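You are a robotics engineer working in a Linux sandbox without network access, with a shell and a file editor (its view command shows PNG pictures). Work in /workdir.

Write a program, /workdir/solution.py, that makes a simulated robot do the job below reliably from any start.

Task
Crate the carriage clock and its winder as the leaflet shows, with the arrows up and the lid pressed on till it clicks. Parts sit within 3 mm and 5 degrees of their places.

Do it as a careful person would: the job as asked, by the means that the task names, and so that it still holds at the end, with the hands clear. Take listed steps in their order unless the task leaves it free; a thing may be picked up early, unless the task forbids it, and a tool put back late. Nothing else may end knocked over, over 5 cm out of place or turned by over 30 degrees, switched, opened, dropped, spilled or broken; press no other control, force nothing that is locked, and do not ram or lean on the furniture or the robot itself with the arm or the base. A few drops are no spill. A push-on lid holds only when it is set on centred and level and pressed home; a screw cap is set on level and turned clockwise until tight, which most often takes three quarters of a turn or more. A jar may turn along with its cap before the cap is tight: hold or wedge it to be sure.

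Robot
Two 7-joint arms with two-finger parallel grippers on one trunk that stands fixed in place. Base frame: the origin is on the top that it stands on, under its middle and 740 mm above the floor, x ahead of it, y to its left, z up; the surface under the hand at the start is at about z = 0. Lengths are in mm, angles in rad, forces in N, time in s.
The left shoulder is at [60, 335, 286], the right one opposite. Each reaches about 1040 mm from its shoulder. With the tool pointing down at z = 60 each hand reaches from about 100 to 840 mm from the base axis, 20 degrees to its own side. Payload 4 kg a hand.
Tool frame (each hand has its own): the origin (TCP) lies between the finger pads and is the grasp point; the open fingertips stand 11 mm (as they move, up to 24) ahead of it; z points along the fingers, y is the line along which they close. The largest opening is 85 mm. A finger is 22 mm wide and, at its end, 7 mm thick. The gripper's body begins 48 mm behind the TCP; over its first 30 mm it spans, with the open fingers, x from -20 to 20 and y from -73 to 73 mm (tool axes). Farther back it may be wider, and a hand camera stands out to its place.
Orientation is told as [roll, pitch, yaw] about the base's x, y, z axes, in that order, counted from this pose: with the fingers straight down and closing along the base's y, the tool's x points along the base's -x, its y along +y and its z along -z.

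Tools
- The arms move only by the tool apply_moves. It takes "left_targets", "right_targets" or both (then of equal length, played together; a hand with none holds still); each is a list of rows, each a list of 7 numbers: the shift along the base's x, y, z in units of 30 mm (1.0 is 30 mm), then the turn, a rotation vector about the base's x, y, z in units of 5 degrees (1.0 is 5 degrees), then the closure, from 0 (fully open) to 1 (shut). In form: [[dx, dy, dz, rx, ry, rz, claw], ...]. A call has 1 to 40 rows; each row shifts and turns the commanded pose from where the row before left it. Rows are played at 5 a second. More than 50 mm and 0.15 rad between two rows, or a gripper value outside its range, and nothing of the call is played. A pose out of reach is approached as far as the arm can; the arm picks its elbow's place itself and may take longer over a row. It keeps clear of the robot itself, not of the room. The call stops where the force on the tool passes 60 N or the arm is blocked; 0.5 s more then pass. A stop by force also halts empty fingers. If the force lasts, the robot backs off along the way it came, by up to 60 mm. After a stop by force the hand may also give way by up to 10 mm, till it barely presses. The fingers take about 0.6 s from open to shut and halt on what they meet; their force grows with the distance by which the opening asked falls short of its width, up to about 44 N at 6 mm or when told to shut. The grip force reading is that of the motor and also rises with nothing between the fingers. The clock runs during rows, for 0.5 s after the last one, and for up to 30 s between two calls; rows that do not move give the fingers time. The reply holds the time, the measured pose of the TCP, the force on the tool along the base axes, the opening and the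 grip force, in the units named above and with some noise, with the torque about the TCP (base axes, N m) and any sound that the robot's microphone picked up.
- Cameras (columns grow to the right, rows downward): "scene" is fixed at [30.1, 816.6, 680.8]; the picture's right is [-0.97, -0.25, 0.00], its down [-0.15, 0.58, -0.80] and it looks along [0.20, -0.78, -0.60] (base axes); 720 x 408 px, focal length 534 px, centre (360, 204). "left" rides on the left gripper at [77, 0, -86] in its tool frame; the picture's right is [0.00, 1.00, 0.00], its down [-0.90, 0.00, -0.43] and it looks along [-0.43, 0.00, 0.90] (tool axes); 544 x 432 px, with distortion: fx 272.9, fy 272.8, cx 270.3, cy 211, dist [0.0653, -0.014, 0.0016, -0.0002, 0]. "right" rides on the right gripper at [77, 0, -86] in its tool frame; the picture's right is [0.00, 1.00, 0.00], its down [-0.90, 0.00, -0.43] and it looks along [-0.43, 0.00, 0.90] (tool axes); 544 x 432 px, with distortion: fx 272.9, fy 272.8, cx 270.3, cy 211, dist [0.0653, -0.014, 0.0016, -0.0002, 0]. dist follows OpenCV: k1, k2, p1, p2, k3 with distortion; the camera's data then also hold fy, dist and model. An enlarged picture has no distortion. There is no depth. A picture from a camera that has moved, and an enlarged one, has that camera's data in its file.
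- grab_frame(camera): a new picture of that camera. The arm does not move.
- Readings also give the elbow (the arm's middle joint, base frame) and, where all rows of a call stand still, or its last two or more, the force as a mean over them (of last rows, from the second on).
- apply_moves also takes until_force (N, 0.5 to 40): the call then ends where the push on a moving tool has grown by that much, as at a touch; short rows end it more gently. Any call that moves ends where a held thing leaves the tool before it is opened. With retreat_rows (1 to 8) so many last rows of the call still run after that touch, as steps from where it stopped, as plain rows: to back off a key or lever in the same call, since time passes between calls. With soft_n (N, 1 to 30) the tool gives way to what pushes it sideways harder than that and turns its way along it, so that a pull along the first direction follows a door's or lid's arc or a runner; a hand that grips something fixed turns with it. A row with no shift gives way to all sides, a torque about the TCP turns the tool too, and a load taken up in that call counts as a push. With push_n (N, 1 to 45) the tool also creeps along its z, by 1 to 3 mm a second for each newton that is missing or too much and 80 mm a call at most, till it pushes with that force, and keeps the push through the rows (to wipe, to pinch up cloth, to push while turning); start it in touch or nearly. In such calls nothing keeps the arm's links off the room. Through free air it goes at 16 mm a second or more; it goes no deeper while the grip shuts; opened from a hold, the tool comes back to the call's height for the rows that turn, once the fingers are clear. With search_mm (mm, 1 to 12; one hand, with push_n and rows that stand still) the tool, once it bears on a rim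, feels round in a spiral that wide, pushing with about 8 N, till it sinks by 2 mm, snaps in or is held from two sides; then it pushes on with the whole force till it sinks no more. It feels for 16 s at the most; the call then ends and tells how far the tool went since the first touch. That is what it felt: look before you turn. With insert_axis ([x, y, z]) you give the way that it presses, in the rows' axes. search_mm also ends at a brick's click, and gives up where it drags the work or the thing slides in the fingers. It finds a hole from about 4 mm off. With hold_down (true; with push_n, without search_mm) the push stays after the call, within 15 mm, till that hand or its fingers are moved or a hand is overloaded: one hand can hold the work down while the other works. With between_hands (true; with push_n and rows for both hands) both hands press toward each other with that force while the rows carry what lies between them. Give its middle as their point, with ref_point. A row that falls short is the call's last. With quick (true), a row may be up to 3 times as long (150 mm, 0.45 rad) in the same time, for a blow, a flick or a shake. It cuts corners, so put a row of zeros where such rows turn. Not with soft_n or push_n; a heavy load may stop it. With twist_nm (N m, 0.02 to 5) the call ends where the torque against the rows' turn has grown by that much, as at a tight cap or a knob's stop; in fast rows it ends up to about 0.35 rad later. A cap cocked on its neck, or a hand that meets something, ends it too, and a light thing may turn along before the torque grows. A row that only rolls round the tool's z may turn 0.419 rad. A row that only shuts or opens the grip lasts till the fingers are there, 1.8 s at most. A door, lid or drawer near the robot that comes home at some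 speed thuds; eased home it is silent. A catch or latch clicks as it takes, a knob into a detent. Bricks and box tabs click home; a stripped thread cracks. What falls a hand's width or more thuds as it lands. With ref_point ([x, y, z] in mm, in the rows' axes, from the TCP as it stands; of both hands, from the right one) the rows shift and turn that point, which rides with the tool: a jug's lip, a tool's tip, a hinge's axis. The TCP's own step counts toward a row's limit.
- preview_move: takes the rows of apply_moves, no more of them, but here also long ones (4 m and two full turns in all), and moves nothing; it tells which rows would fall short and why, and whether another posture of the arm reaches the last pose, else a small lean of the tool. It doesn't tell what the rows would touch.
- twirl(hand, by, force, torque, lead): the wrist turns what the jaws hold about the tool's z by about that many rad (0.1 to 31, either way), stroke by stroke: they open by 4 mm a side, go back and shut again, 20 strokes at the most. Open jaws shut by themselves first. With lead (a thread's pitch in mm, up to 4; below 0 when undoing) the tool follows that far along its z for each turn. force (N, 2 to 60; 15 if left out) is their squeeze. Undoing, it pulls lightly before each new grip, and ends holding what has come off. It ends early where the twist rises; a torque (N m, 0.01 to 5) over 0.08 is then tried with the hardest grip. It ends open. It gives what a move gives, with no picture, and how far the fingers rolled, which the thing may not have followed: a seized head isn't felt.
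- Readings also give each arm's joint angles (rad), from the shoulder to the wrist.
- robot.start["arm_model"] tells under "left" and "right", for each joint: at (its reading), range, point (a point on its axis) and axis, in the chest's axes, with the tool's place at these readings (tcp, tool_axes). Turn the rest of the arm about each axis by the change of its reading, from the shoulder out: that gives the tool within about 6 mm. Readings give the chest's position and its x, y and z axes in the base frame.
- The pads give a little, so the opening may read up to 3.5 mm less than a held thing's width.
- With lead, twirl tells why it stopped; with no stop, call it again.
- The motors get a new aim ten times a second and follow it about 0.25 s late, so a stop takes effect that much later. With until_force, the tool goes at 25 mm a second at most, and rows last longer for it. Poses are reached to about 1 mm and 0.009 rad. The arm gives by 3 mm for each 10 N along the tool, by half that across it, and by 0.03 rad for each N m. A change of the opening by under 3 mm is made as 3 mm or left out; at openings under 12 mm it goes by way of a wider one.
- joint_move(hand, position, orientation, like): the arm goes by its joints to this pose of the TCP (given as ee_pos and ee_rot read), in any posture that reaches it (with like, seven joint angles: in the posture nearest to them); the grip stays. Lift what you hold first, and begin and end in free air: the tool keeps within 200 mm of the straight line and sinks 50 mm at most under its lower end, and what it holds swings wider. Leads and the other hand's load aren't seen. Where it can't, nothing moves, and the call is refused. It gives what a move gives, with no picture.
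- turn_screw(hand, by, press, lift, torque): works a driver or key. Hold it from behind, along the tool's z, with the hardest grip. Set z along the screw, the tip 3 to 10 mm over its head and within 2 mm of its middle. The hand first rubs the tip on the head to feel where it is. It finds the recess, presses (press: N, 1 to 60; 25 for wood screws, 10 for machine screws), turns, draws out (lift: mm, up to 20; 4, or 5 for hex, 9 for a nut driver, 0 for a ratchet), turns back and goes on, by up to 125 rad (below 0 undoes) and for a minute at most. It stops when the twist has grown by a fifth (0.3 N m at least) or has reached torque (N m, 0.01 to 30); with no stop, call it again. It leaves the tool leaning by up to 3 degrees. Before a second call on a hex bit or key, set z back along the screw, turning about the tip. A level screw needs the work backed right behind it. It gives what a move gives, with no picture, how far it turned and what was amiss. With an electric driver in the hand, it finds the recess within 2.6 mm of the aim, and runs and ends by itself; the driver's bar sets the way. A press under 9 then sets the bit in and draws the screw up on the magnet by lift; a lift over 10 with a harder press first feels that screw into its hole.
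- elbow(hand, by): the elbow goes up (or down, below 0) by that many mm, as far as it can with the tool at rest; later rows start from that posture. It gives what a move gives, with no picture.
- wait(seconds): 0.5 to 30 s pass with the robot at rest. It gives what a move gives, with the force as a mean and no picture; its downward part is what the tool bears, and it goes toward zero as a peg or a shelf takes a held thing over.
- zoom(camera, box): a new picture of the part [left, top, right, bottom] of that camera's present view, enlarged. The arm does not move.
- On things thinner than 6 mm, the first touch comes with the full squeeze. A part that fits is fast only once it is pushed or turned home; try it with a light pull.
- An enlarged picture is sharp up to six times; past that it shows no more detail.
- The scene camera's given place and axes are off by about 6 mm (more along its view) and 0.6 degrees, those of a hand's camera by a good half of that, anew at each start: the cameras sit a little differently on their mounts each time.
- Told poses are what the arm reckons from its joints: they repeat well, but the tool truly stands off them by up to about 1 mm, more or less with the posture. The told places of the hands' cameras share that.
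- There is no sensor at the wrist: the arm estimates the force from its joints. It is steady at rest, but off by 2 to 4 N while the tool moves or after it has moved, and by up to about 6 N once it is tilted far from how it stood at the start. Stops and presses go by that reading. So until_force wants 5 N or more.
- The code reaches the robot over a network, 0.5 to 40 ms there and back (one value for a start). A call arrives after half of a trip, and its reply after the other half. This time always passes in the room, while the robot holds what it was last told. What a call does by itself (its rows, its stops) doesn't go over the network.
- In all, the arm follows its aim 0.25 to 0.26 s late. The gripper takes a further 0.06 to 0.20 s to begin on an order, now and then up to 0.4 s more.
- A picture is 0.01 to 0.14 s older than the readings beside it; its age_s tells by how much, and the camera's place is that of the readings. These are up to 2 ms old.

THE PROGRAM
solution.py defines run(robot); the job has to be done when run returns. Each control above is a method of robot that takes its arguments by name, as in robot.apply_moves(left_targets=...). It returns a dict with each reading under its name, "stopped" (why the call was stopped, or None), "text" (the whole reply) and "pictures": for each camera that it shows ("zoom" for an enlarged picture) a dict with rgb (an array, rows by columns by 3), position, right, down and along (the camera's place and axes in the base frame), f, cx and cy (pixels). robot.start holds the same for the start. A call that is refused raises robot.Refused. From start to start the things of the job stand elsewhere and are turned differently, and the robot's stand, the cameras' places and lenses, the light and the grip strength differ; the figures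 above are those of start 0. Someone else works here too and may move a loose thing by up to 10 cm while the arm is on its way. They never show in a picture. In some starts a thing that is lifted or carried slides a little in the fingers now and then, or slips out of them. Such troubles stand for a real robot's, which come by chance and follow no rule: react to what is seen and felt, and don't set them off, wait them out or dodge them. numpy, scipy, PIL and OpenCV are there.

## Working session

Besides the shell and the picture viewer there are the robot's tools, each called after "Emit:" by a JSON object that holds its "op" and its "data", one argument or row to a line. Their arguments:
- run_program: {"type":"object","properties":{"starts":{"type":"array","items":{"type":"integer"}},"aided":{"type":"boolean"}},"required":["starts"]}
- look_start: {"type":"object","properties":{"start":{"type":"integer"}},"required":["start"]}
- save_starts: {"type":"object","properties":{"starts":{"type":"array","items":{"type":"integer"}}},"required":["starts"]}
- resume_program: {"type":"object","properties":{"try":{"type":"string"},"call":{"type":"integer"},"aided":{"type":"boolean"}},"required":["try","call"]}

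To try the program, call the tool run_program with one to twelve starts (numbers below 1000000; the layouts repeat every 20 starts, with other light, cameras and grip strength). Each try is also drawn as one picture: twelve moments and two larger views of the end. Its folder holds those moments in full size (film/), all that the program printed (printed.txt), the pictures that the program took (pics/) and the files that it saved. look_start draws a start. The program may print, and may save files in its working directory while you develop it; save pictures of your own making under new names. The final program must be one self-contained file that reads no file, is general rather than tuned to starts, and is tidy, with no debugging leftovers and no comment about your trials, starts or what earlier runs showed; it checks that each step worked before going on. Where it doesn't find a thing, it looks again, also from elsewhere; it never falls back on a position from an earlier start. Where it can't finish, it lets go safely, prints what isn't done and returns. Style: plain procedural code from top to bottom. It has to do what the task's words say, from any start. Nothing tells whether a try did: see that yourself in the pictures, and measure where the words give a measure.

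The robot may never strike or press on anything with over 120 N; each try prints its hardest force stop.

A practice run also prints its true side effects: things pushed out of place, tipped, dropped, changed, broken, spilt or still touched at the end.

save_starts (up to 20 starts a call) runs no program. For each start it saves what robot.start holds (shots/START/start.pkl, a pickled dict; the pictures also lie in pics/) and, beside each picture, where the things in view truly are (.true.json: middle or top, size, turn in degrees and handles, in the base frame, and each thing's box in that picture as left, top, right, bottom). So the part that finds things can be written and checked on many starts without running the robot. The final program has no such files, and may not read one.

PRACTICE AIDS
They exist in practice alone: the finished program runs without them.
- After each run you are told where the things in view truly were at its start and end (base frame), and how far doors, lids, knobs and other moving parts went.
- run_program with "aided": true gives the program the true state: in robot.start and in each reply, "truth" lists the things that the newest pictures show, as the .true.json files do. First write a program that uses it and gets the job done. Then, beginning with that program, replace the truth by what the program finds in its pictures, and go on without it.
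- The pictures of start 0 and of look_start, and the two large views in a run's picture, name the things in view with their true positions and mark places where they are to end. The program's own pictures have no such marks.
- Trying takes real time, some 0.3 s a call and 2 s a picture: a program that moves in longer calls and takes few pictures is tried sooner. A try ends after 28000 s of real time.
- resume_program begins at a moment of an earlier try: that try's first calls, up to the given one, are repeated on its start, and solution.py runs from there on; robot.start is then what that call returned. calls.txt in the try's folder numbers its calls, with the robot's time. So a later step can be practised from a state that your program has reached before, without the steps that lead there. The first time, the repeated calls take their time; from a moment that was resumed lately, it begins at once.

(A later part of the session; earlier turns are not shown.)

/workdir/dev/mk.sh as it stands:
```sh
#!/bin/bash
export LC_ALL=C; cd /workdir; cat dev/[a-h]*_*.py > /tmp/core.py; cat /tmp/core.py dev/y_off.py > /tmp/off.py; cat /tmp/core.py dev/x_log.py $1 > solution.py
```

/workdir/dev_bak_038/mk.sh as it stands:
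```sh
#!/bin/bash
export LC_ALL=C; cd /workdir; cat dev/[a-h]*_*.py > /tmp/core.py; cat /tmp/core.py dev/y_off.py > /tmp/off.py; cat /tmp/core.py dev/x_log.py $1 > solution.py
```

```bash
cd /workdir; bash dev/mk.sh; wc -l solution.py /tmp/core.py; python -c "import ast;ast.parse(open('solution.py').read())"; cat dev/x_log.py | head -80
```

```text
  1523 solution.py
  1459 /tmp/core.py
  2982 total


# ======== development logging
import pickle, time
np.set_printoptions(precision=2,suppress=True,linewidth=200)
LOG=open('log.txt','w',buffering=1); CL={'n':0,'t':0,'v':0,'res':[]}
def brief(T): return np.r_[T[:3,3],Rotation.from_matrix(T[:3,:3]).as_euler('xyz',degrees=True)].round(2)
def loc(T): return brief(inverse(state['crate'])@T) if state.get('crate') is not None else brief(T)
def log(*a): print(f"[{CL['n']} {CL['t']:.0f}]",*a,file=LOG)
class Spy:
    def __init__(s,r): s.r=r; s.start=r.start; s.Refused=r.Refused
    def __getattr__(s,k):
        def f(**kw):
            CL['n']+=1
            try: r=getattr(s.r,k)(**kw)
            except s.Refused as e: log('REFUSED',k,str(e)[:200]); raise
            CL['t']=r.get('t',CL['t'])
            if k not in('zoom','grab_frame'):
                h=kw.get('hand') or ('left' if 'left_targets' in kw else 'right')
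                extra=[l[:150] for l in r['text'].split('\n') if l and not l.startswith(('left_','right_','chest','t:','left joints','right joints','stops so far','Played','played','Pictures','pictures'))]
                p=np.array(r[h+'_ee_pos']); p=carry(inverse(state['crate']),p) if state.get('crate') is not None else p
                log('   ',k[:5],h[0],p.round(1),'F',r[h+'_contact_force'],'o',r[h+'_opening'],{a:b for a,b in kw.items() if a in('until_force','push_n')} or '','STOP'*bool(r['stopped']),extra or '')
            return r
        return f
def wrap(name,show):
    f=globals()[name]
    def g(*a,**k):
        t=time.process_time(); r=f(*a,**k); m=show(r,*a,**k)
        if m is not None: log(name,m,f'{time.process_time()-t:.1f}s' if time.process_time()-t>1 else '')
        return r
    globals()[name]=g
def _look(v,robot,hand,points=None):
    CL['v']+=1; v['id']=CL['v']
    q=dict(v,rgb=cv2.imencode('.jpg',v['rgb'].astype(np.uint8),[1,96,cv2.IMWRITE_JPEG_SAMPLING_FACTOR,cv2.IMWRITE_JPEG_SAMPLING_FACTOR_444])[1].ravel(),who=hand,state={k:({a:b for a,b in x.items() if a!='lens'} if k in HANDS else x) for k,x in state.items()})
    pickle.dump(q,open(f"v{CL['v']:03d}.pkl",'wb'))
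wrap('look',_look)
FITS=[]
def _fit(r,views,shape,frame,spread,blockers,pivot=None,roam=True):
    import sys
    who=sys._getframe(2).f_code.co_name
    if who=='refit': who=sys._getframe(4).f_code.co_name
    if who in('search','<listcomp>','calibrate') or who=='right_way_round' and (r[1]<.45 or shape['size'][2]>5): return None
    FITS.append(dict(who=who,views=[v.get('id') for v in views],shape={k:shape[k] for k in('size','solids','edges')},frame=frame,spread=spread,blockers=blockers.astype(np.float32),pivot=pivot,result=r))
    if sys._getframe(2).f_code.co_name=='refit': CL['tries']=CL.get('tries',[])+[(len(FITS)-1,round(float(r[1]),2),r[2],r[0])]; CL['who']=who; CL['from']=frame; return None
    return f"#{len(FITS)-1} {who} v{[v.get('id') for v in views]} sup {r[1]:.2f} n {r[2]} d {np.round(apart(frame,r[0]),2)} {loc(r[0])}"
wrap('fit',_fit)
def _refit(r,views,name,*a,**k):
    T=CL.pop('tries'); P=state['parts'][name]; k=[t for t in T if t[3] is P] or T
    return f"#{k[0][0]} {CL['who']} v{[v.get('id') for v in views]} {'' if r else 'UNSEEN '}sup {[t[1] for t in T]} n {k[0][2]} d {np.round(apart(CL['from'],P),1)} {loc(P).round(1)}"
wrap('refit',_refit)
wrap('search',lambda r,views,shape,b:f"{shape['size']} v{[v.get('id') for v in views]} {r[1]:.2f} {loc(r[0])}")
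wrap('calibrate',lambda r,robot,hand:f"{hand} {r}")
wrap('plan',lambda r,name:f"{name} n {len(r[0])} final {r[1]} "+(f"{r[0][0][0]} w {r[0][0][2]} o {r[0][0][3]} slant {slant(state['parts'][name]@r[0][0][1]):.0f}/{slant(r[0][0][4]@r[0][0][1]):.0f} goal {loc(r[0][0][4])}" if r[0] else ''))
wrap('travel',lambda r,*a:None if r else 'FAILED')
wrap('lower',lambda r,robot,hand,h,*a:f"to {h:.1f} F {state[hand]['force']} o {state[hand]['opening']} part {loc(state[hand]['at']@state[hand]['grip']).round(1)}")
for _n in ('inspect','pick','slides_in','drops_on','clicks_home','pressed_down'): wrap(_n,lambda r,*a,**k:f"-> {r}")
def _mp(r,robot,name,skip):
    CL['res'].append(name.replace('foam ','').replace(' panel','').replace('post ','p')+':'+r[0]); return f"{name} ==> {r}"
wrap('move_part',_mp)
_run=run
def run(robot):
    try: _run(Spy(robot))
    finally:
        pickle.dump(FITS,open('fits.pkl','wb')); print(' '.join(CL['res']),'t',round(CL['t']),'pics',CL['v'],'cpu',round(time.process_time()))
```

```bash
cd /workdir; sed -n 1,500p /tmp/core.py
```

```text
"""Crates a carriage clock and its winder in the leaflet's order: bed, winder, clock, cap, posts, panels, lid.

Each part is found by fitting a model of its edges to the hand cameras' pictures. It is then taken, measured
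again in the fingers, lined up with the parts that it goes into, lowered by feel and checked in its place.

Poses are 4 x 4 matrices in the robot's base frame, lengths are in mm. A part's own frame lies at
the middle of its bounding box, x along its long side, z up. The crate's frame lies on the bench
under the middle of the crate base, x to the robot's right, y away from the robot.
"""
import functools
import itertools

import cv2
import numpy as np
from scipy.sparse.csgraph import dijkstra
from scipy.spatial.transform import Rotation

X, Y, Z = np.eye(3)
SIDES = (-1, 1)


# ---------------------------------------------------------------- poses and boxes

def pose(place=(0, 0, 0), axes=np.eye(3)):
    matrix = np.eye(4)
    matrix[:3, :3], matrix[:3, 3] = axes, place
    return matrix


def turn(vector):
    return Rotation.from_rotvec(vector).as_matrix()


def spin(degrees, axis=Z):
    return pose(axes=turn(np.radians(degrees) * axis))


def inverse(frame):
    return pose(-frame[:3, :3].T @ frame[:3, 3], frame[:3, :3].T)


def carry(frame, points):
    """Points given in a frame, in the frame's parent."""
    return np.asarray(points, float) @ frame[:3, :3].T + frame[:3, 3]


def unit(vectors):
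    return vectors / (np.linalg.norm(vectors, axis=-1, keepdims=True) + 1e-12)


def difference(start, end):
    """The shift and the rotation vector that lead from one pose to another."""
    return end[:3, 3] - start[:3, 3], Rotation.from_matrix(end[:3, :3] @ start[:3, :3].T).as_rotvec()


def apart(one, other):
    """How far two poses differ, in mm and in degrees."""
    shift, rotation = difference(one, other)
    return np.linalg.norm(shift), np.degrees(np.linalg.norm(rotation))


def raised(frames, height):
    return pose((0, 0, height)) @ frames


def backed(tools, length):
    return tools @ pose((0, 0, -length))


def yaw_of(frame):
    return np.degrees(np.arctan2(frame[1, 0], frame[0, 0]))


def box(middle, size):
    """A box as its middle and half sizes."""
    return (*middle, *(np.array(size) / 2))


def span(x, y, z):
    """A box from its three ranges."""
    return box([np.mean(x), np.mean(y), np.mean(z)], [np.ptp(x), np.ptp(y), np.ptp(z)])


def placed(frame, boxes):
    """Boxes given in a frame, as rows of middle, half sizes and axes in the base frame."""
    boxes = np.array(boxes, float).reshape(-1, 6)
    return np.hstack([carry(frame, boxes[:, :3]), boxes[:, 3:], np.tile(frame[:3, :3].ravel(), (len(boxes), 1))])


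NOTHING = np.zeros((0, 15))


def moved(frames, boxes):
    """Placed boxes carried by each of several frames."""
    result = np.empty((len(frames), *boxes.shape))
    result[..., :3] = boxes[:, :3] @ frames[:, :3, :3].transpose(0, 2, 1) + frames[:, None, :3, 3]
    result[..., 3:6] = boxes[:, 3:6]
    result[..., 6:] = (frames[:, None, :3, :3] @ boxes[:, 6:].reshape(-1, 3, 3)).reshape(len(frames), len(boxes), 9)
    return result


def distances(points, boxes):
    """From each point to each box."""
    axes = boxes[:, 6:].reshape(-1, 3, 3).transpose(2, 1, 0)
    beyond = (np.abs(points @ axes[k] - (boxes[:, :3].T * axes[k]).sum(0)) - boxes[:, 3 + k] for k in range(3))
    return np.sqrt(sum(np.maximum(gap, 0) ** 2 for gap in beyond))


def clearance(frames, boxes, obstacles, enough=25):
    """For each frame, the least gap between the boxes that it carries and the obstacles."""
    mine = moved(frames, boxes).reshape(-1, 15)
    near, other = np.nonzero(distances(mine[:, :3], obstacles)
                             < np.linalg.norm(mine[:, 3:6], axis=1)[:, None] + enough)
    a, b = mine[near], obstacles[other]
    axes_a, axes_b = (v[:, 6:].reshape(-1, 3, 3).transpose(0, 2, 1) for v in (a, b))
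    lines = unit(np.concatenate([axes_a, axes_b, np.cross(axes_a[:, :, None], axes_b[:, None]).reshape(-1, 9, 3)], 1))
    gaps = (np.abs(lines @ (b[:, :3] - a[:, :3])[..., None])
            - np.abs(lines @ axes_a.transpose(0, 2, 1)) @ a[:, 3:6, None]
            - np.abs(lines @ axes_b.transpose(0, 2, 1)) @ b[:, 3:6, None])[..., 0]
    gaps[np.linalg.norm(lines, axis=2) < 0.99] = -np.inf
    least = np.full(len(frames), float(enough))
    np.minimum.at(least, near // len(boxes), gaps.max(1))
    return least


# ---------------------------------------------------------------- the parts and the room

MAT, DECK, RIM = 14, 54, 149        # heights of the board's mat, the base's deck and the posts' tops
SOCKETS = [(72 * a, 43 * b) for b in (1, -1) for a in (1, -1)]


def rounded(radius, boxes):
    return [(*entry, radius) for entry in boxes]


def slotted(x, y, z, floor, holes):
    """A block with square-cornered holes, given by their x and y ranges, that reach down to a floor."""
    xs, ys = (sorted({*limits, *(v for hole in holes for v in hole[k])}) for k, limits in enumerate((x, y)))
    cells = itertools.product(itertools.pairwise(xs), itertools.pairwise(ys))
    return [span(x, y, (z[0], floor))] + [
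        span(u, v, (floor, z[1])) for u, v in cells
        if not any(a[0] < np.mean(u) < a[1] and b[0] < np.mean(v) < b[1] for a, b in holes)]


def within(points, boxes):
    return (np.abs(points[:, None] - boxes[:, :3]) < boxes[:, 3:6]).all(2).any(1)


def outline(solids, spacing):
    """Points on the outer edges of a union of rounded boxes, as rows of place, two face normals and radius."""
    solids, rows = np.array(solids, float), []
    for solid, k, a, b in itertools.product(solids, range(3), SIDES, SIDES):
        along, one, two = np.roll(np.eye(3), -k, 0) * [[1], [a], [b]]
        length = solid[3 + k] - solid[6] - 0.5
        count = max(round(2 * length / spacing), 6) if length > 1 else 0
        for share in (np.arange(count) + 0.5) / count * 2 - 1:
            rows.append([*(solid[:3] + (one + two) * solid[3:6] + along * length * share), *one, *two, solid[6]])
    rows = np.array(rows)
    buried = [within(rows[:, :3] + 0.1 * (a * rows[:, 3:6] + b * rows[:, 6:9]), solids)
              for a, b in ((1, 1), (1, -1), (-1, 1))]
    return rows[~np.any(buried, axis=0)]


def rim(corners, normal, spacing):
    """Edge points like those of outline round a flat, convex face."""
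    rows, corners = [], np.array(corners, float)
    for start, end in zip(corners, np.roll(corners, 1, 0)):
        outward = unit(np.cross(end - start, normal))
        outward *= np.sign(outward @ (start - corners.mean(0)))
        count = max(round(np.linalg.norm(end - start) / spacing), 1)
        rows += [[*(start + (end - start) * (k + 0.5) / count), *normal, *outward, 0.3] for k in range(count)]
    return np.array(rows)


def model(size, solids, **more):
    """A shape of rounded boxes, with its edges for the cameras and its bounding box as the hull to keep clear of."""
    edges = outline(solids, max(size) / 30)
    return {'size': size, 'solids': solids, 'edges': edges, 'hull': [box((0, 0, 0), size)], **more}


def block(size, radius, **more):
    return model(size, rounded(radius, [box((0, 0, 0), size)]), **more)


def window(ahead, aside):
    """The edges round a side of the clock's case, which is set back between its plates and pillars."""
    corners = [ahead + side * aside + z * Z for side, z in ((-1, -26.7), (1, -26.7), (1, 27.4), (-1, 27.4))]
    return rim(corners, unit(ahead), 2.4) * ([1] * 6 + [-1] * 3 + [0])


# Tints: ranges of log(red / green), of log(blue / green) and of the brightness over that of the surroundings.
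WOOD = ((0.12, 0.7), (-1.05, -0.22), (0, 99))
BRASS = ((-0.05, 0.8), (-9, -0.62), (0, 99))
WHITE = ((-0.15, 0.27), (-0.38, 0.2), (1.45, 99))
BLUE = ((-9, -0.18), (0.03, 9), (0, 99))
GREY = ((-0.2, 0.27), (-0.38, 0.25), (0, 99))

UPRIGHT, FLAT, ON_END, LEANING = [pose()], [spin(90, X)], [spin(90, Y)], [spin(18, X), spin(18, Y)]
HALF_TURNS = [pose(), spin(180)]

BASE = slotted((-92, 92), (-63, 63), (-12, 20), -4, [((x - 10.4, x + 10.4), (y - 10.4, y + 10.4)) for x, y in SOCKETS])
BED = slotted((-59, 59), (-29, 29), (-15, 15), -5, [((-32, 32), (-21, 21))])
POST = [box((0, 0, 0), (8, 8, 119))] + [box((6.55 * a, 6.55 * b, 0), (6.7, 6.7, 119)) for a in SIDES for b in SIDES]
LID = [span((-88, 88), (-59, 59), (-17, -3)), span((-55, 55), (-11, 11), (-5, 17))]

CLOCK = (rounded(1.9, [span((-30.7, 30.7), (-19.8, 19.8), z) for z in ((-36, -26.7), (27.4, 33.4))])
         + rounded(0, [span((-28.5, 28.5), (-16.3, 16.3), (-33, 30))]))
PILLARS = rounded(3, [box((27.45 * a, 16.3 * b, 0), (6, 6, 60)) for a in SIDES for b in SIDES])
HANDLE = rounded(1.3, [span((-12, 12), (10.6, 13.4), (33, 35.8))]
                 + [span((a * 16.6, a * 19.4), (-3, 8), (33, 35.8)) for a in SIDES])
CLOCK_EDGES = np.vstack([outline(CLOCK + PILLARS, 2.4)] + [window(16.3 * s * Y, 24.7 * X) for s in SIDES]
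                        + [window(28.5 * s * X, 13.8 * Y) for s in SIDES])

BOW = [(x * s, z) for s in SIDES for x, z in [(4, 5), (12, 11), (12, 22), (9, 25)][::s]]
WINDER = rounded(0, [span((-11.5, 11.5), (-2, 2), (11, 22)), span((-2.4, 2.4), (-2.4, 2.4), (-25, 5))])
WINDER_EDGES = np.vstack([outline(rounded(3.5, [span((-3.5, 3.5), (-3.5, 3.5), (-28, 8))]), 1.5)]
                         + [rim([(x, 2 * s, z) for x, z in BOW], s * Y, 1.5) for s in SIDES]
                         + [rim([(3.5 * np.cos(a), 3.5 * np.sin(a), -25) for a in np.arange(0, 6.2, 0.3)], -Z, 1)])

# rests: the ways a part may lie           alike: the turns that leave it as good as before
# plain: a simpler shape to search with    twins: the turns that only its mark tells apart
# depth: how far it goes into its place    short: how much of that it slides by itself
# holds: closing axis, width and point for the pads, the best first
KINDS = {
    'base': model((184, 126, 40), rounded(0.6, BASE), tint=WOOD, rests=UPRIGHT),
    'leaflet': block((420, 2, 297), 0.6, tint=GREY),
    'bed': model(
        (118, 58, 30), rounded(0.6, BED), hull=BED, tint=WHITE, rests=UPRIGHT + LEANING, alike=UPRIGHT,
        twins=HALF_TURNS, mark=model((9, 9, 1), rounded(0.1, [span((42.5, 51.5), (-4.5, 4.5), (14.9, 15.1))])),
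        depth=6, soft=True,
        holds=[(Y, 58, (x, 0, 5)) for x in (0, -15, 15, -30, 30, -45, 45)]
        + [(X, 27, (45.5 * s, 0, 9)) for s in SIDES]),
    'winder': model(
        (24, 7, 50), WINDER, edges=WINDER_EDGES, tint=BRASS, rests=FLAT + UPRIGHT + [spin(110, X)], alike=HALF_TURNS,
        hull=[span((-12, 12), (-2, 2), (5, 25)), span((-3.5, 3.5), (-3.5, 3.5), (-25, 5))], depth=20, topples=True,
        holds=[(X, 24, (0, 0, z)) for z in (20, 23)] + [(X, 24, (0, y, 16.5)) for y in (-8, 8, -13, 13)]),
    'clock': model(
        (62, 40, 72), CLOCK, edges=CLOCK_EDGES, tint=BRASS, rests=UPRIGHT + LEANING + FLAT + ON_END, alike=UPRIGHT,
        plain=model((62, 40, 72), rounded(1.7, [span((-31, 31), (-20, 20), (-36, 33))]), proof=0.45),
        twins=[pose(-1.5 * Z) @ spin(90 * k, Y) @ half @ pose(1.5 * Z) for k in range(4) for half in HALF_TURNS],
        mark=model((40, 20, 3), HANDLE), depth=20,
        holds=[(Y, 40, (x, 0, z)) for x in (0, -14, 14) for z in (22, 30)]
        + [(X, 62, (0, y, z)) for z in (24, 12, 0) for y in (0, -8, 8)] + [(Z, 72, (x, 0, 0)) for x in (0, -14, 14)]),
    'cap': block(
        (84, 58, 23), 0.6, tint=BLUE, rests=UPRIGHT + LEANING, alike=HALF_TURNS, depth=12, soft=True,
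        holds=[(Y, 58, (x, 0, z)) for z in (3, 9) for x in (0, -18, 18)]),
    'post': model(
        (20, 20, 119), rounded(0.4, POST), hull=POST, tint=WHITE, rests=UPRIGHT + FLAT, depth=24,
        alike=[spin(90 * k) @ spin(flip, X) for k in range(4) for flip in (0, 180)],
        holds=[(axis, 20, (0, 0, z)) for axis in (X, Y) for z in (42, 25)]
        + [(axis, 20, 7 * s * np.cross(axis, Z) + z * Z) for axis in (X, Y) for s in SIDES for z in (42, -42)]),
    'long panel': block(
        (134, 5, 94), 0.5, tint=WOOD, rests=FLAT + UPRIGHT, alike=HALF_TURNS, depth=95, short=15,
        thin=True, topples=True, holds=[(Y, 5, (x, 0, 44)) for x in (-12, 12)]),
    'short panel': block(
        (76, 5, 94), 0.5, tint=WOOD, rests=FLAT + UPRIGHT, alike=HALF_TURNS, depth=95,
        thin=True, topples=True, holds=[(Y, 5, (0, 0, 34))]),
    'lid': model(
        (176, 118, 34), rounded(0.5, LID[:1]) + rounded(2, LID[1:]), hull=LID, tint=WOOD, rests=UPRIGHT,
        alike=HALF_TURNS, depth=8, holds=[(Y, 22, (x, 0, z)) for x in (0, -15, 15) for z in (10, 15)]),
}

# In the leaflet's order. name: kind, its place in the finished crate, the parts that it goes into, and the
# rack in which the job board keeps it, in the crate's frame (None: it lies loose).
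PARTS = {
    'base': ('base', pose((0, 0, DECK - 20)), [], None),
    'foam bed': ('bed', pose((0, 0, DECK + 15)), ['base'], None),
    'winder': ('winder', pose((47, 0, 89)), ['foam bed'], pose((-345, -85, 43))),
    'clock': ('clock', pose((0, 0, 100)), ['foam bed'], None),
    'foam cap': ('cap', pose((0, 0, 135.5)), ['clock'], None),
    **{f'post {i + 1}': ('post', pose((x, y, RIM - 59.5)), ['base'], pose((-170 - 65 * i, 100, 77.5)))
       for i, (x, y) in enumerate(SOCKETS)},
    'far panel': ('long panel', pose((0, 43, 101)), ['post 1', 'post 2'], pose((210, 60, 61))),
    'near panel': ('long panel', pose((0, -43, 101)), ['post 3', 'post 4'], pose((210, 115, 61))),
    'left panel': ('short panel', pose((-72, 0, 101)) @ spin(90), ['post 2', 'post 4'], pose((355, 60, 61))),
    'right panel': ('short panel', pose((72, 0, 101)) @ spin(90), ['post 1', 'post 3'], pose((355, 115, 61))),
    'lid': ('lid', pose((0, 0, RIM + 9)), [f'post {i + 1}' for i in range(4)], None),
}

# The job board and the room, in the crate's frame.
BOARD = span((-440, 440), (-155, 155), (0, MAT))
BLOCKS = ([span((s * 62, s * 101), (t * 33, t * 72), (MAT, 30)) for s in SIDES for t in SIDES]
          + [box((-345, -85, 22), (22, 22, 16))])
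GROUND = [BOARD, *BLOCKS, span((-92, 92), (-63, 63), (MAT, DECK))]      # what a loose thing may lie on
FIXTURES = (BLOCKS + [box((-170 - 65 * i, 100, 22), (34, 34, 16)) for i in range(4)]
            + [box((x + s * reach, y, 20), (16, 20, 12)) for x, reach in ((210, 45), (355, 19)) for y in (60, 115)
               for s in SIDES])
ROOM = ([span((-900, 900), (60, 420), (654, 1200)), span((-900, 900), (64, 105), (642, 654))]       # shelf
        + [span((x - 14, x + 14), (105, 420), (615, 654)) for x in (-775, -262, 262, 775)]          # brackets
        + [span((-900, 900), (400, 500), (0, 1200)), span((820, 900), (-900, 500), (0, 1200)),      # walls
           span((-790, -560), (-150, 90), (0, 55)), span((495, 740), (-120, 50), (0, 110))])        # cloths
LEAFLET = pose((0, 250, 132.5)) @ spin(-27, X)      # about where its sheet leans

# In the base frame. Until the crate has been found, the hands keep out of all the room that things may take.
UNKNOWN = placed(pose(), [span((345, 900), (-1200, 1200), (642, 1200)), span((90, 700), (-1200, 1200), (0, 150))])
BENCH = placed(pose(), [span((-1500, 1500), (-1500, 1500), (-50, 0))])
ROBOT = placed(pose(), [box((60, 330 * s, 170), (96, 96, 340)) for s in SIDES]
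               + [box((0, 0, 50), (90, 90, 100)), span((-90, 65), (-32, 32), (70, 130)),
                  span((-110, 35), (-25, 25), (130, 420))])

# What is known. 'crate', 'leaflet', 'parts': where they are; 'left', 'right': each arm's readings, camera and
# load; 'busy': the hand at work; 'chance': the random numbers for planning ways.
state = {}


def shape_of(name):
    return KINDS[PARTS[name][0]]


def things(without=()):
    """The robot's trunk and the things on the bench that have been found, as placed boxes."""
    found = [placed(frame, shape_of(name)['hull']) for name, frame in state['parts'].items() if name not in without]
    if state['crate'] is not None:
        found += [placed(state['crate'], FIXTURES), state['leaflet']]
    return np.vstack([ROBOT] + found)


def obstacles(without=(), floor=True):
    """All that the arms have to keep clear of."""
    room = UNKNOWN if state['crate'] is None else placed(state['crate'], ROOM + [BOARD] * floor)
    return np.vstack([things(without), room] + [BENCH] * floor)


# ---------------------------------------------------------------- the arms

HANDS = {'left': 1, 'right': -1}
DOWN = np.diag([-1.0, 1.0, -1.0])   # the tool's axes at roll, pitch and yaw of zero
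UPPER_ARM, FOREARM, WRIST = 420.8, 314.3, 309.5
STROKE = 85
STILL = (0 * Z, 0 * Z)
TUCKED = np.array([0, -0.12, 0, 2.07, 0, 1.19, 0])      # joint angles with the elbow back and the hand high


def fingertip(opening):
    """How far the fingertips stand ahead of the TCP."""
    return np.sqrt(57.15 ** 2 - (opening / 2 - 5) ** 2) - 32.1


def gripper(opening):
    """The hand as boxes in the tool frame."""
    tip, half = fingertip(opening), opening / 2
    boxes = [span((-20, 20), (-40, 40), (-78, -48)), span((-39, 39), (-42, 42), (-170, -78)),
             span((-58, -28), (-16, 16), (-115, -73)), span((60, 103), (-16, 16), (-119, -75)),
             span((30, 86), (-46, 46), (-168, -132))]
    for s in SIDES:
        boxes += [span((-11, 11), (s * half, s * (half + 7.5)), (tip - 6, tip)),
                  span((-11, 11), (s * half, s * (half + 15)), (tip - 39, tip - 6)),
                  span((-18, 18), (s * half, s * (half + 36)), (tip - 66, tip - 39)),
                  span((-18, 18), (s * 30, s * max(half + 35, 66)), (tip - 106, tip - 60))]
    return placed(pose(), boxes)


def posture(hand, tools):
    """The joint angles that reach tool poses with the elbow up, and their least margin to a joint's end (rad)."""
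    side = HANDS[hand]
    reach = tools[:, :3, 3] - WRIST * tools[:, :3, 2] - (60, 330 * side, 286)
    length = np.linalg.norm(reach, axis=1)
    heading = np.arctan2(reach[:, 1], reach[:, 0])
    bend = np.arccos(np.clip((length ** 2 - UPPER_ARM ** 2 - FOREARM ** 2) / (2 * UPPER_ARM * FOREARM), -1, 1))
    lean = np.arccos(reach[:, 2] / length) - np.arctan2(FOREARM * np.sin(bend), UPPER_ARM + FOREARM * np.cos(bend))
    local = Rotation.from_euler('ZY', np.c_[heading, lean + bend]).inv().as_matrix() @ tools[:, :3, :3]
    swing = np.arctan2(local[:, 1, 2], local[:, 0, 2])
    nod = np.arccos(np.clip(local[:, 2, 2], -1, 1))
    roll = np.arctan2(-local[:, 2, 1], local[:, 2, 0])
    margin = np.min([2 - np.abs(heading), 3 * (2.53 - bend), bend - 0.25, 1.9 - np.abs(swing), 2.04 - nod, nod - 0.05,
                     3.05 - np.abs(roll)], axis=0)
    return np.c_[-side * heading, lean, 0 * lean, bend, side * swing, nod, side * roll], margin


def forward(hand, joints):
    """The tool poses for joint angles, and points along the arm from the shoulder to the hand."""
    side = HANDS[hand]
    angles = joints * (-side, 1, side, 1, side, 1, side) + (0, 0, 0, 0, 0, 0, np.pi)
    upper = Rotation.from_euler('ZYZ', angles[:, :3]).as_matrix()
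    fore = upper @ Rotation.from_euler('YZ', angles[:, 3:5]).as_matrix()
    shoulder = np.tile((60.0, 330 * side, 286), (len(joints), 1))
    elbow = shoulder + UPPER_ARM * upper[:, :, 2]
    wrist = elbow + FOREARM * fore[:, :, 2]
    tools = np.tile(np.eye(4), (len(joints), 1, 1))
    tools[:, :3, :3] = fore @ Rotation.from_euler('YZ', angles[:, 5:]).as_matrix()
    tools[:, :3, 3] = wrist + WRIST * tools[:, :3, 2]
    points = [np.linspace(shoulder, elbow, 7)[3:], np.linspace(elbow, wrist, 7)[1:],
              np.linspace(wrist, wrist + 140 * tools[:, :3, 2], 4)[1:]]
    return tools, np.concatenate(points).transpose(1, 0, 2)


def arm_gaps(points, boxes):
    """For each posture, the gap between the arm's links and the boxes."""
    return distances(points, boxes).min((1, 2)) - 48


def arm_fits(hand, tools, boxes):
    """For each tool pose, whether the arm reaches it with its links clear of the boxes."""
    joints, margin = posture(hand, tools)
    return (margin > 0.15) & (arm_gaps(forward(hand, joints)[1], boxes) > 8)


def other(hand):
    return 'left' if hand == 'right' else 'right'


def arm_boxes(hand):
    """An arm as it stands, for the other one to keep clear of."""
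    points = forward(hand, state[hand]['joints'][None])[1][0]
    return np.vstack([placed(pose(), [box(point, (110, 110, 110)) for point in points]),
                      moved(state[hand]['at'][None], hand_boxes(hand))[0]])


def hand_boxes(hand):
    """The hand with what it holds, in the tool frame."""
    arm = state[hand]
    boxes = gripper(arm['opening'])
    if arm['load']:
        boxes = np.vstack([boxes, placed(arm['grip'], shape_of(arm['load'])['hull'])])
    return boxes


def note(reply):
    """Keeps the readings of a reply."""
    for hand in HANDS:
        arm, axes = state[hand], Rotation.from_euler('xyz', reply[hand + '_ee_rot']).as_matrix() @ DOWN
        arm.update(at=pose(reply[hand + '_ee_pos'], axes), opening=reply[hand + '_opening'],
                   force=np.array(reply[hand + '_contact_force']), joints=np.array(reply[hand + '_joint angles']))
        if arm['load']:
            state['parts'][arm['load']] = arm['at'] @ arm['grip']
    return reply


def play(robot, hand, steps, **options):
    """Plays steps, each a shift and a rotation vector, with the fingers as they were last set."""
    rows = [np.r_[shift / 30, np.degrees(rotation) / 5, state[hand]['closure']].tolist() for shift, rotation in steps]
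    return note(robot.apply_moves(**{hand + '_targets': rows}, **options))


def shift_hand(robot, hand, target, step=25, **options):
    """A straight move by what a hand lacks to a pose, in rows of at most step mm."""
    shift, rotation = difference(state[hand]['at'], target)
    count = min(int(max(np.linalg.norm(shift) / step, np.linalg.norm(rotation) / 0.1)) + 1, 40)
    return play(robot, hand, [(shift / count, rotation / count)] * count, **options)


def steer(robot, hand, target, tip=(0, 0, 0)):
    """Brings a hand to a pose, and a point that it carries closely so.

    The joints ignore very small orders, so each correction ends with a short way down.
    """
    if max(apart(state[hand]['at'], target)) > 5:
        shift_hand(robot, hand, target, step=10)
    for gain in (1, 0.8, 0.6, 0.6):
        shift, rotation = difference(state[hand]['at'], target)
        miss = carry(target, tip) - carry(state[hand]['at'], tip)
        if np.linalg.norm(miss * (1, 1, 0.3)) < 0.3 and np.linalg.norm(rotation) < 0.005:
            break
        correction = (gain * shift.clip(-8, 8) + 4 * Z, gain * rotation.clip(-0.08, 0.08))
        play(robot, hand, [correction, STILL, (-4 * Z, 0 * Z)])


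def set_fingers(robot, hand, opening):
    closure = float(np.clip(1 - opening / STROKE, 0, 1))
    if closure != state[hand]['closure']:
        state[hand]['closure'] = closure
        play(robot, hand, [STILL])


def sweep(hand, start, end):
    """Tool poses and arm points along a move by the joints; None if the robot would take another way."""
    count = int(np.abs(end - start).max() / 0.03) + 2
    tools, points = forward(hand, np.linspace(start, end, count))
    places = tools[:, :3, 3]
    along = unit(places[-1] - places[0])
    astray = (places - places[0]) - np.outer(np.clip((places - places[0]) @ along, 0, None), along)
    if np.linalg.norm(astray, axis=1).max() > 160 or places[:, 2].min() < min(places[0, 2], places[-1, 2]) - 35:
        return None
    return tools, points


def waypoints(hand, ends):
    """Two tool poses, followed by some above them and some at random between them and a tucked arm."""
    start, chance = state[hand]['joints'], state['chance']
    mixed = start + chance.uniform(-0.4, 1.4, (200, 1)).clip(0, 1) * (posture(hand, ends)[0][1] - start)
    mixed[::3, 6] += chance.normal(0, 0.7, len(mixed[::3]))
    mixed[120:, 1:6] += chance.uniform(0.2, 1, (80, 1)) * (TUCKED - mixed[120:])[:, 1:6]
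    stops = forward(hand, mixed)[0]
    stops[::4, :3, :3] = turn(-0.3 * Y) @ stops[::4, :3, :3]
    stops[:120, :3, 3] += chance.normal((-25, 0, 50), 55, (120, 3))
    return np.concatenate([ends, *(raised(ends, height) for height in (30, 60, 100, 150)), stops])


def route(hand, end, world, margin):
    """Poses by way of which the joints take a hand to the end, clear of the world; None if none are found.

    Near an end that lies closer to something than the margin, the gap has only to grow with the distance.
    """
    arm, boxes = state[hand], hand_boxes(hand)
    ends = np.array([arm['at'], end])
    stops = waypoints(hand, ends)
    joints, spare = posture(hand, stops)
    joints[0], spare[0] = arm['joints'], 1
    tight = np.array([clearance(ends, boxes, world), arm_gaps(forward(hand, joints[:2])[1], world)]) - 1.5
```

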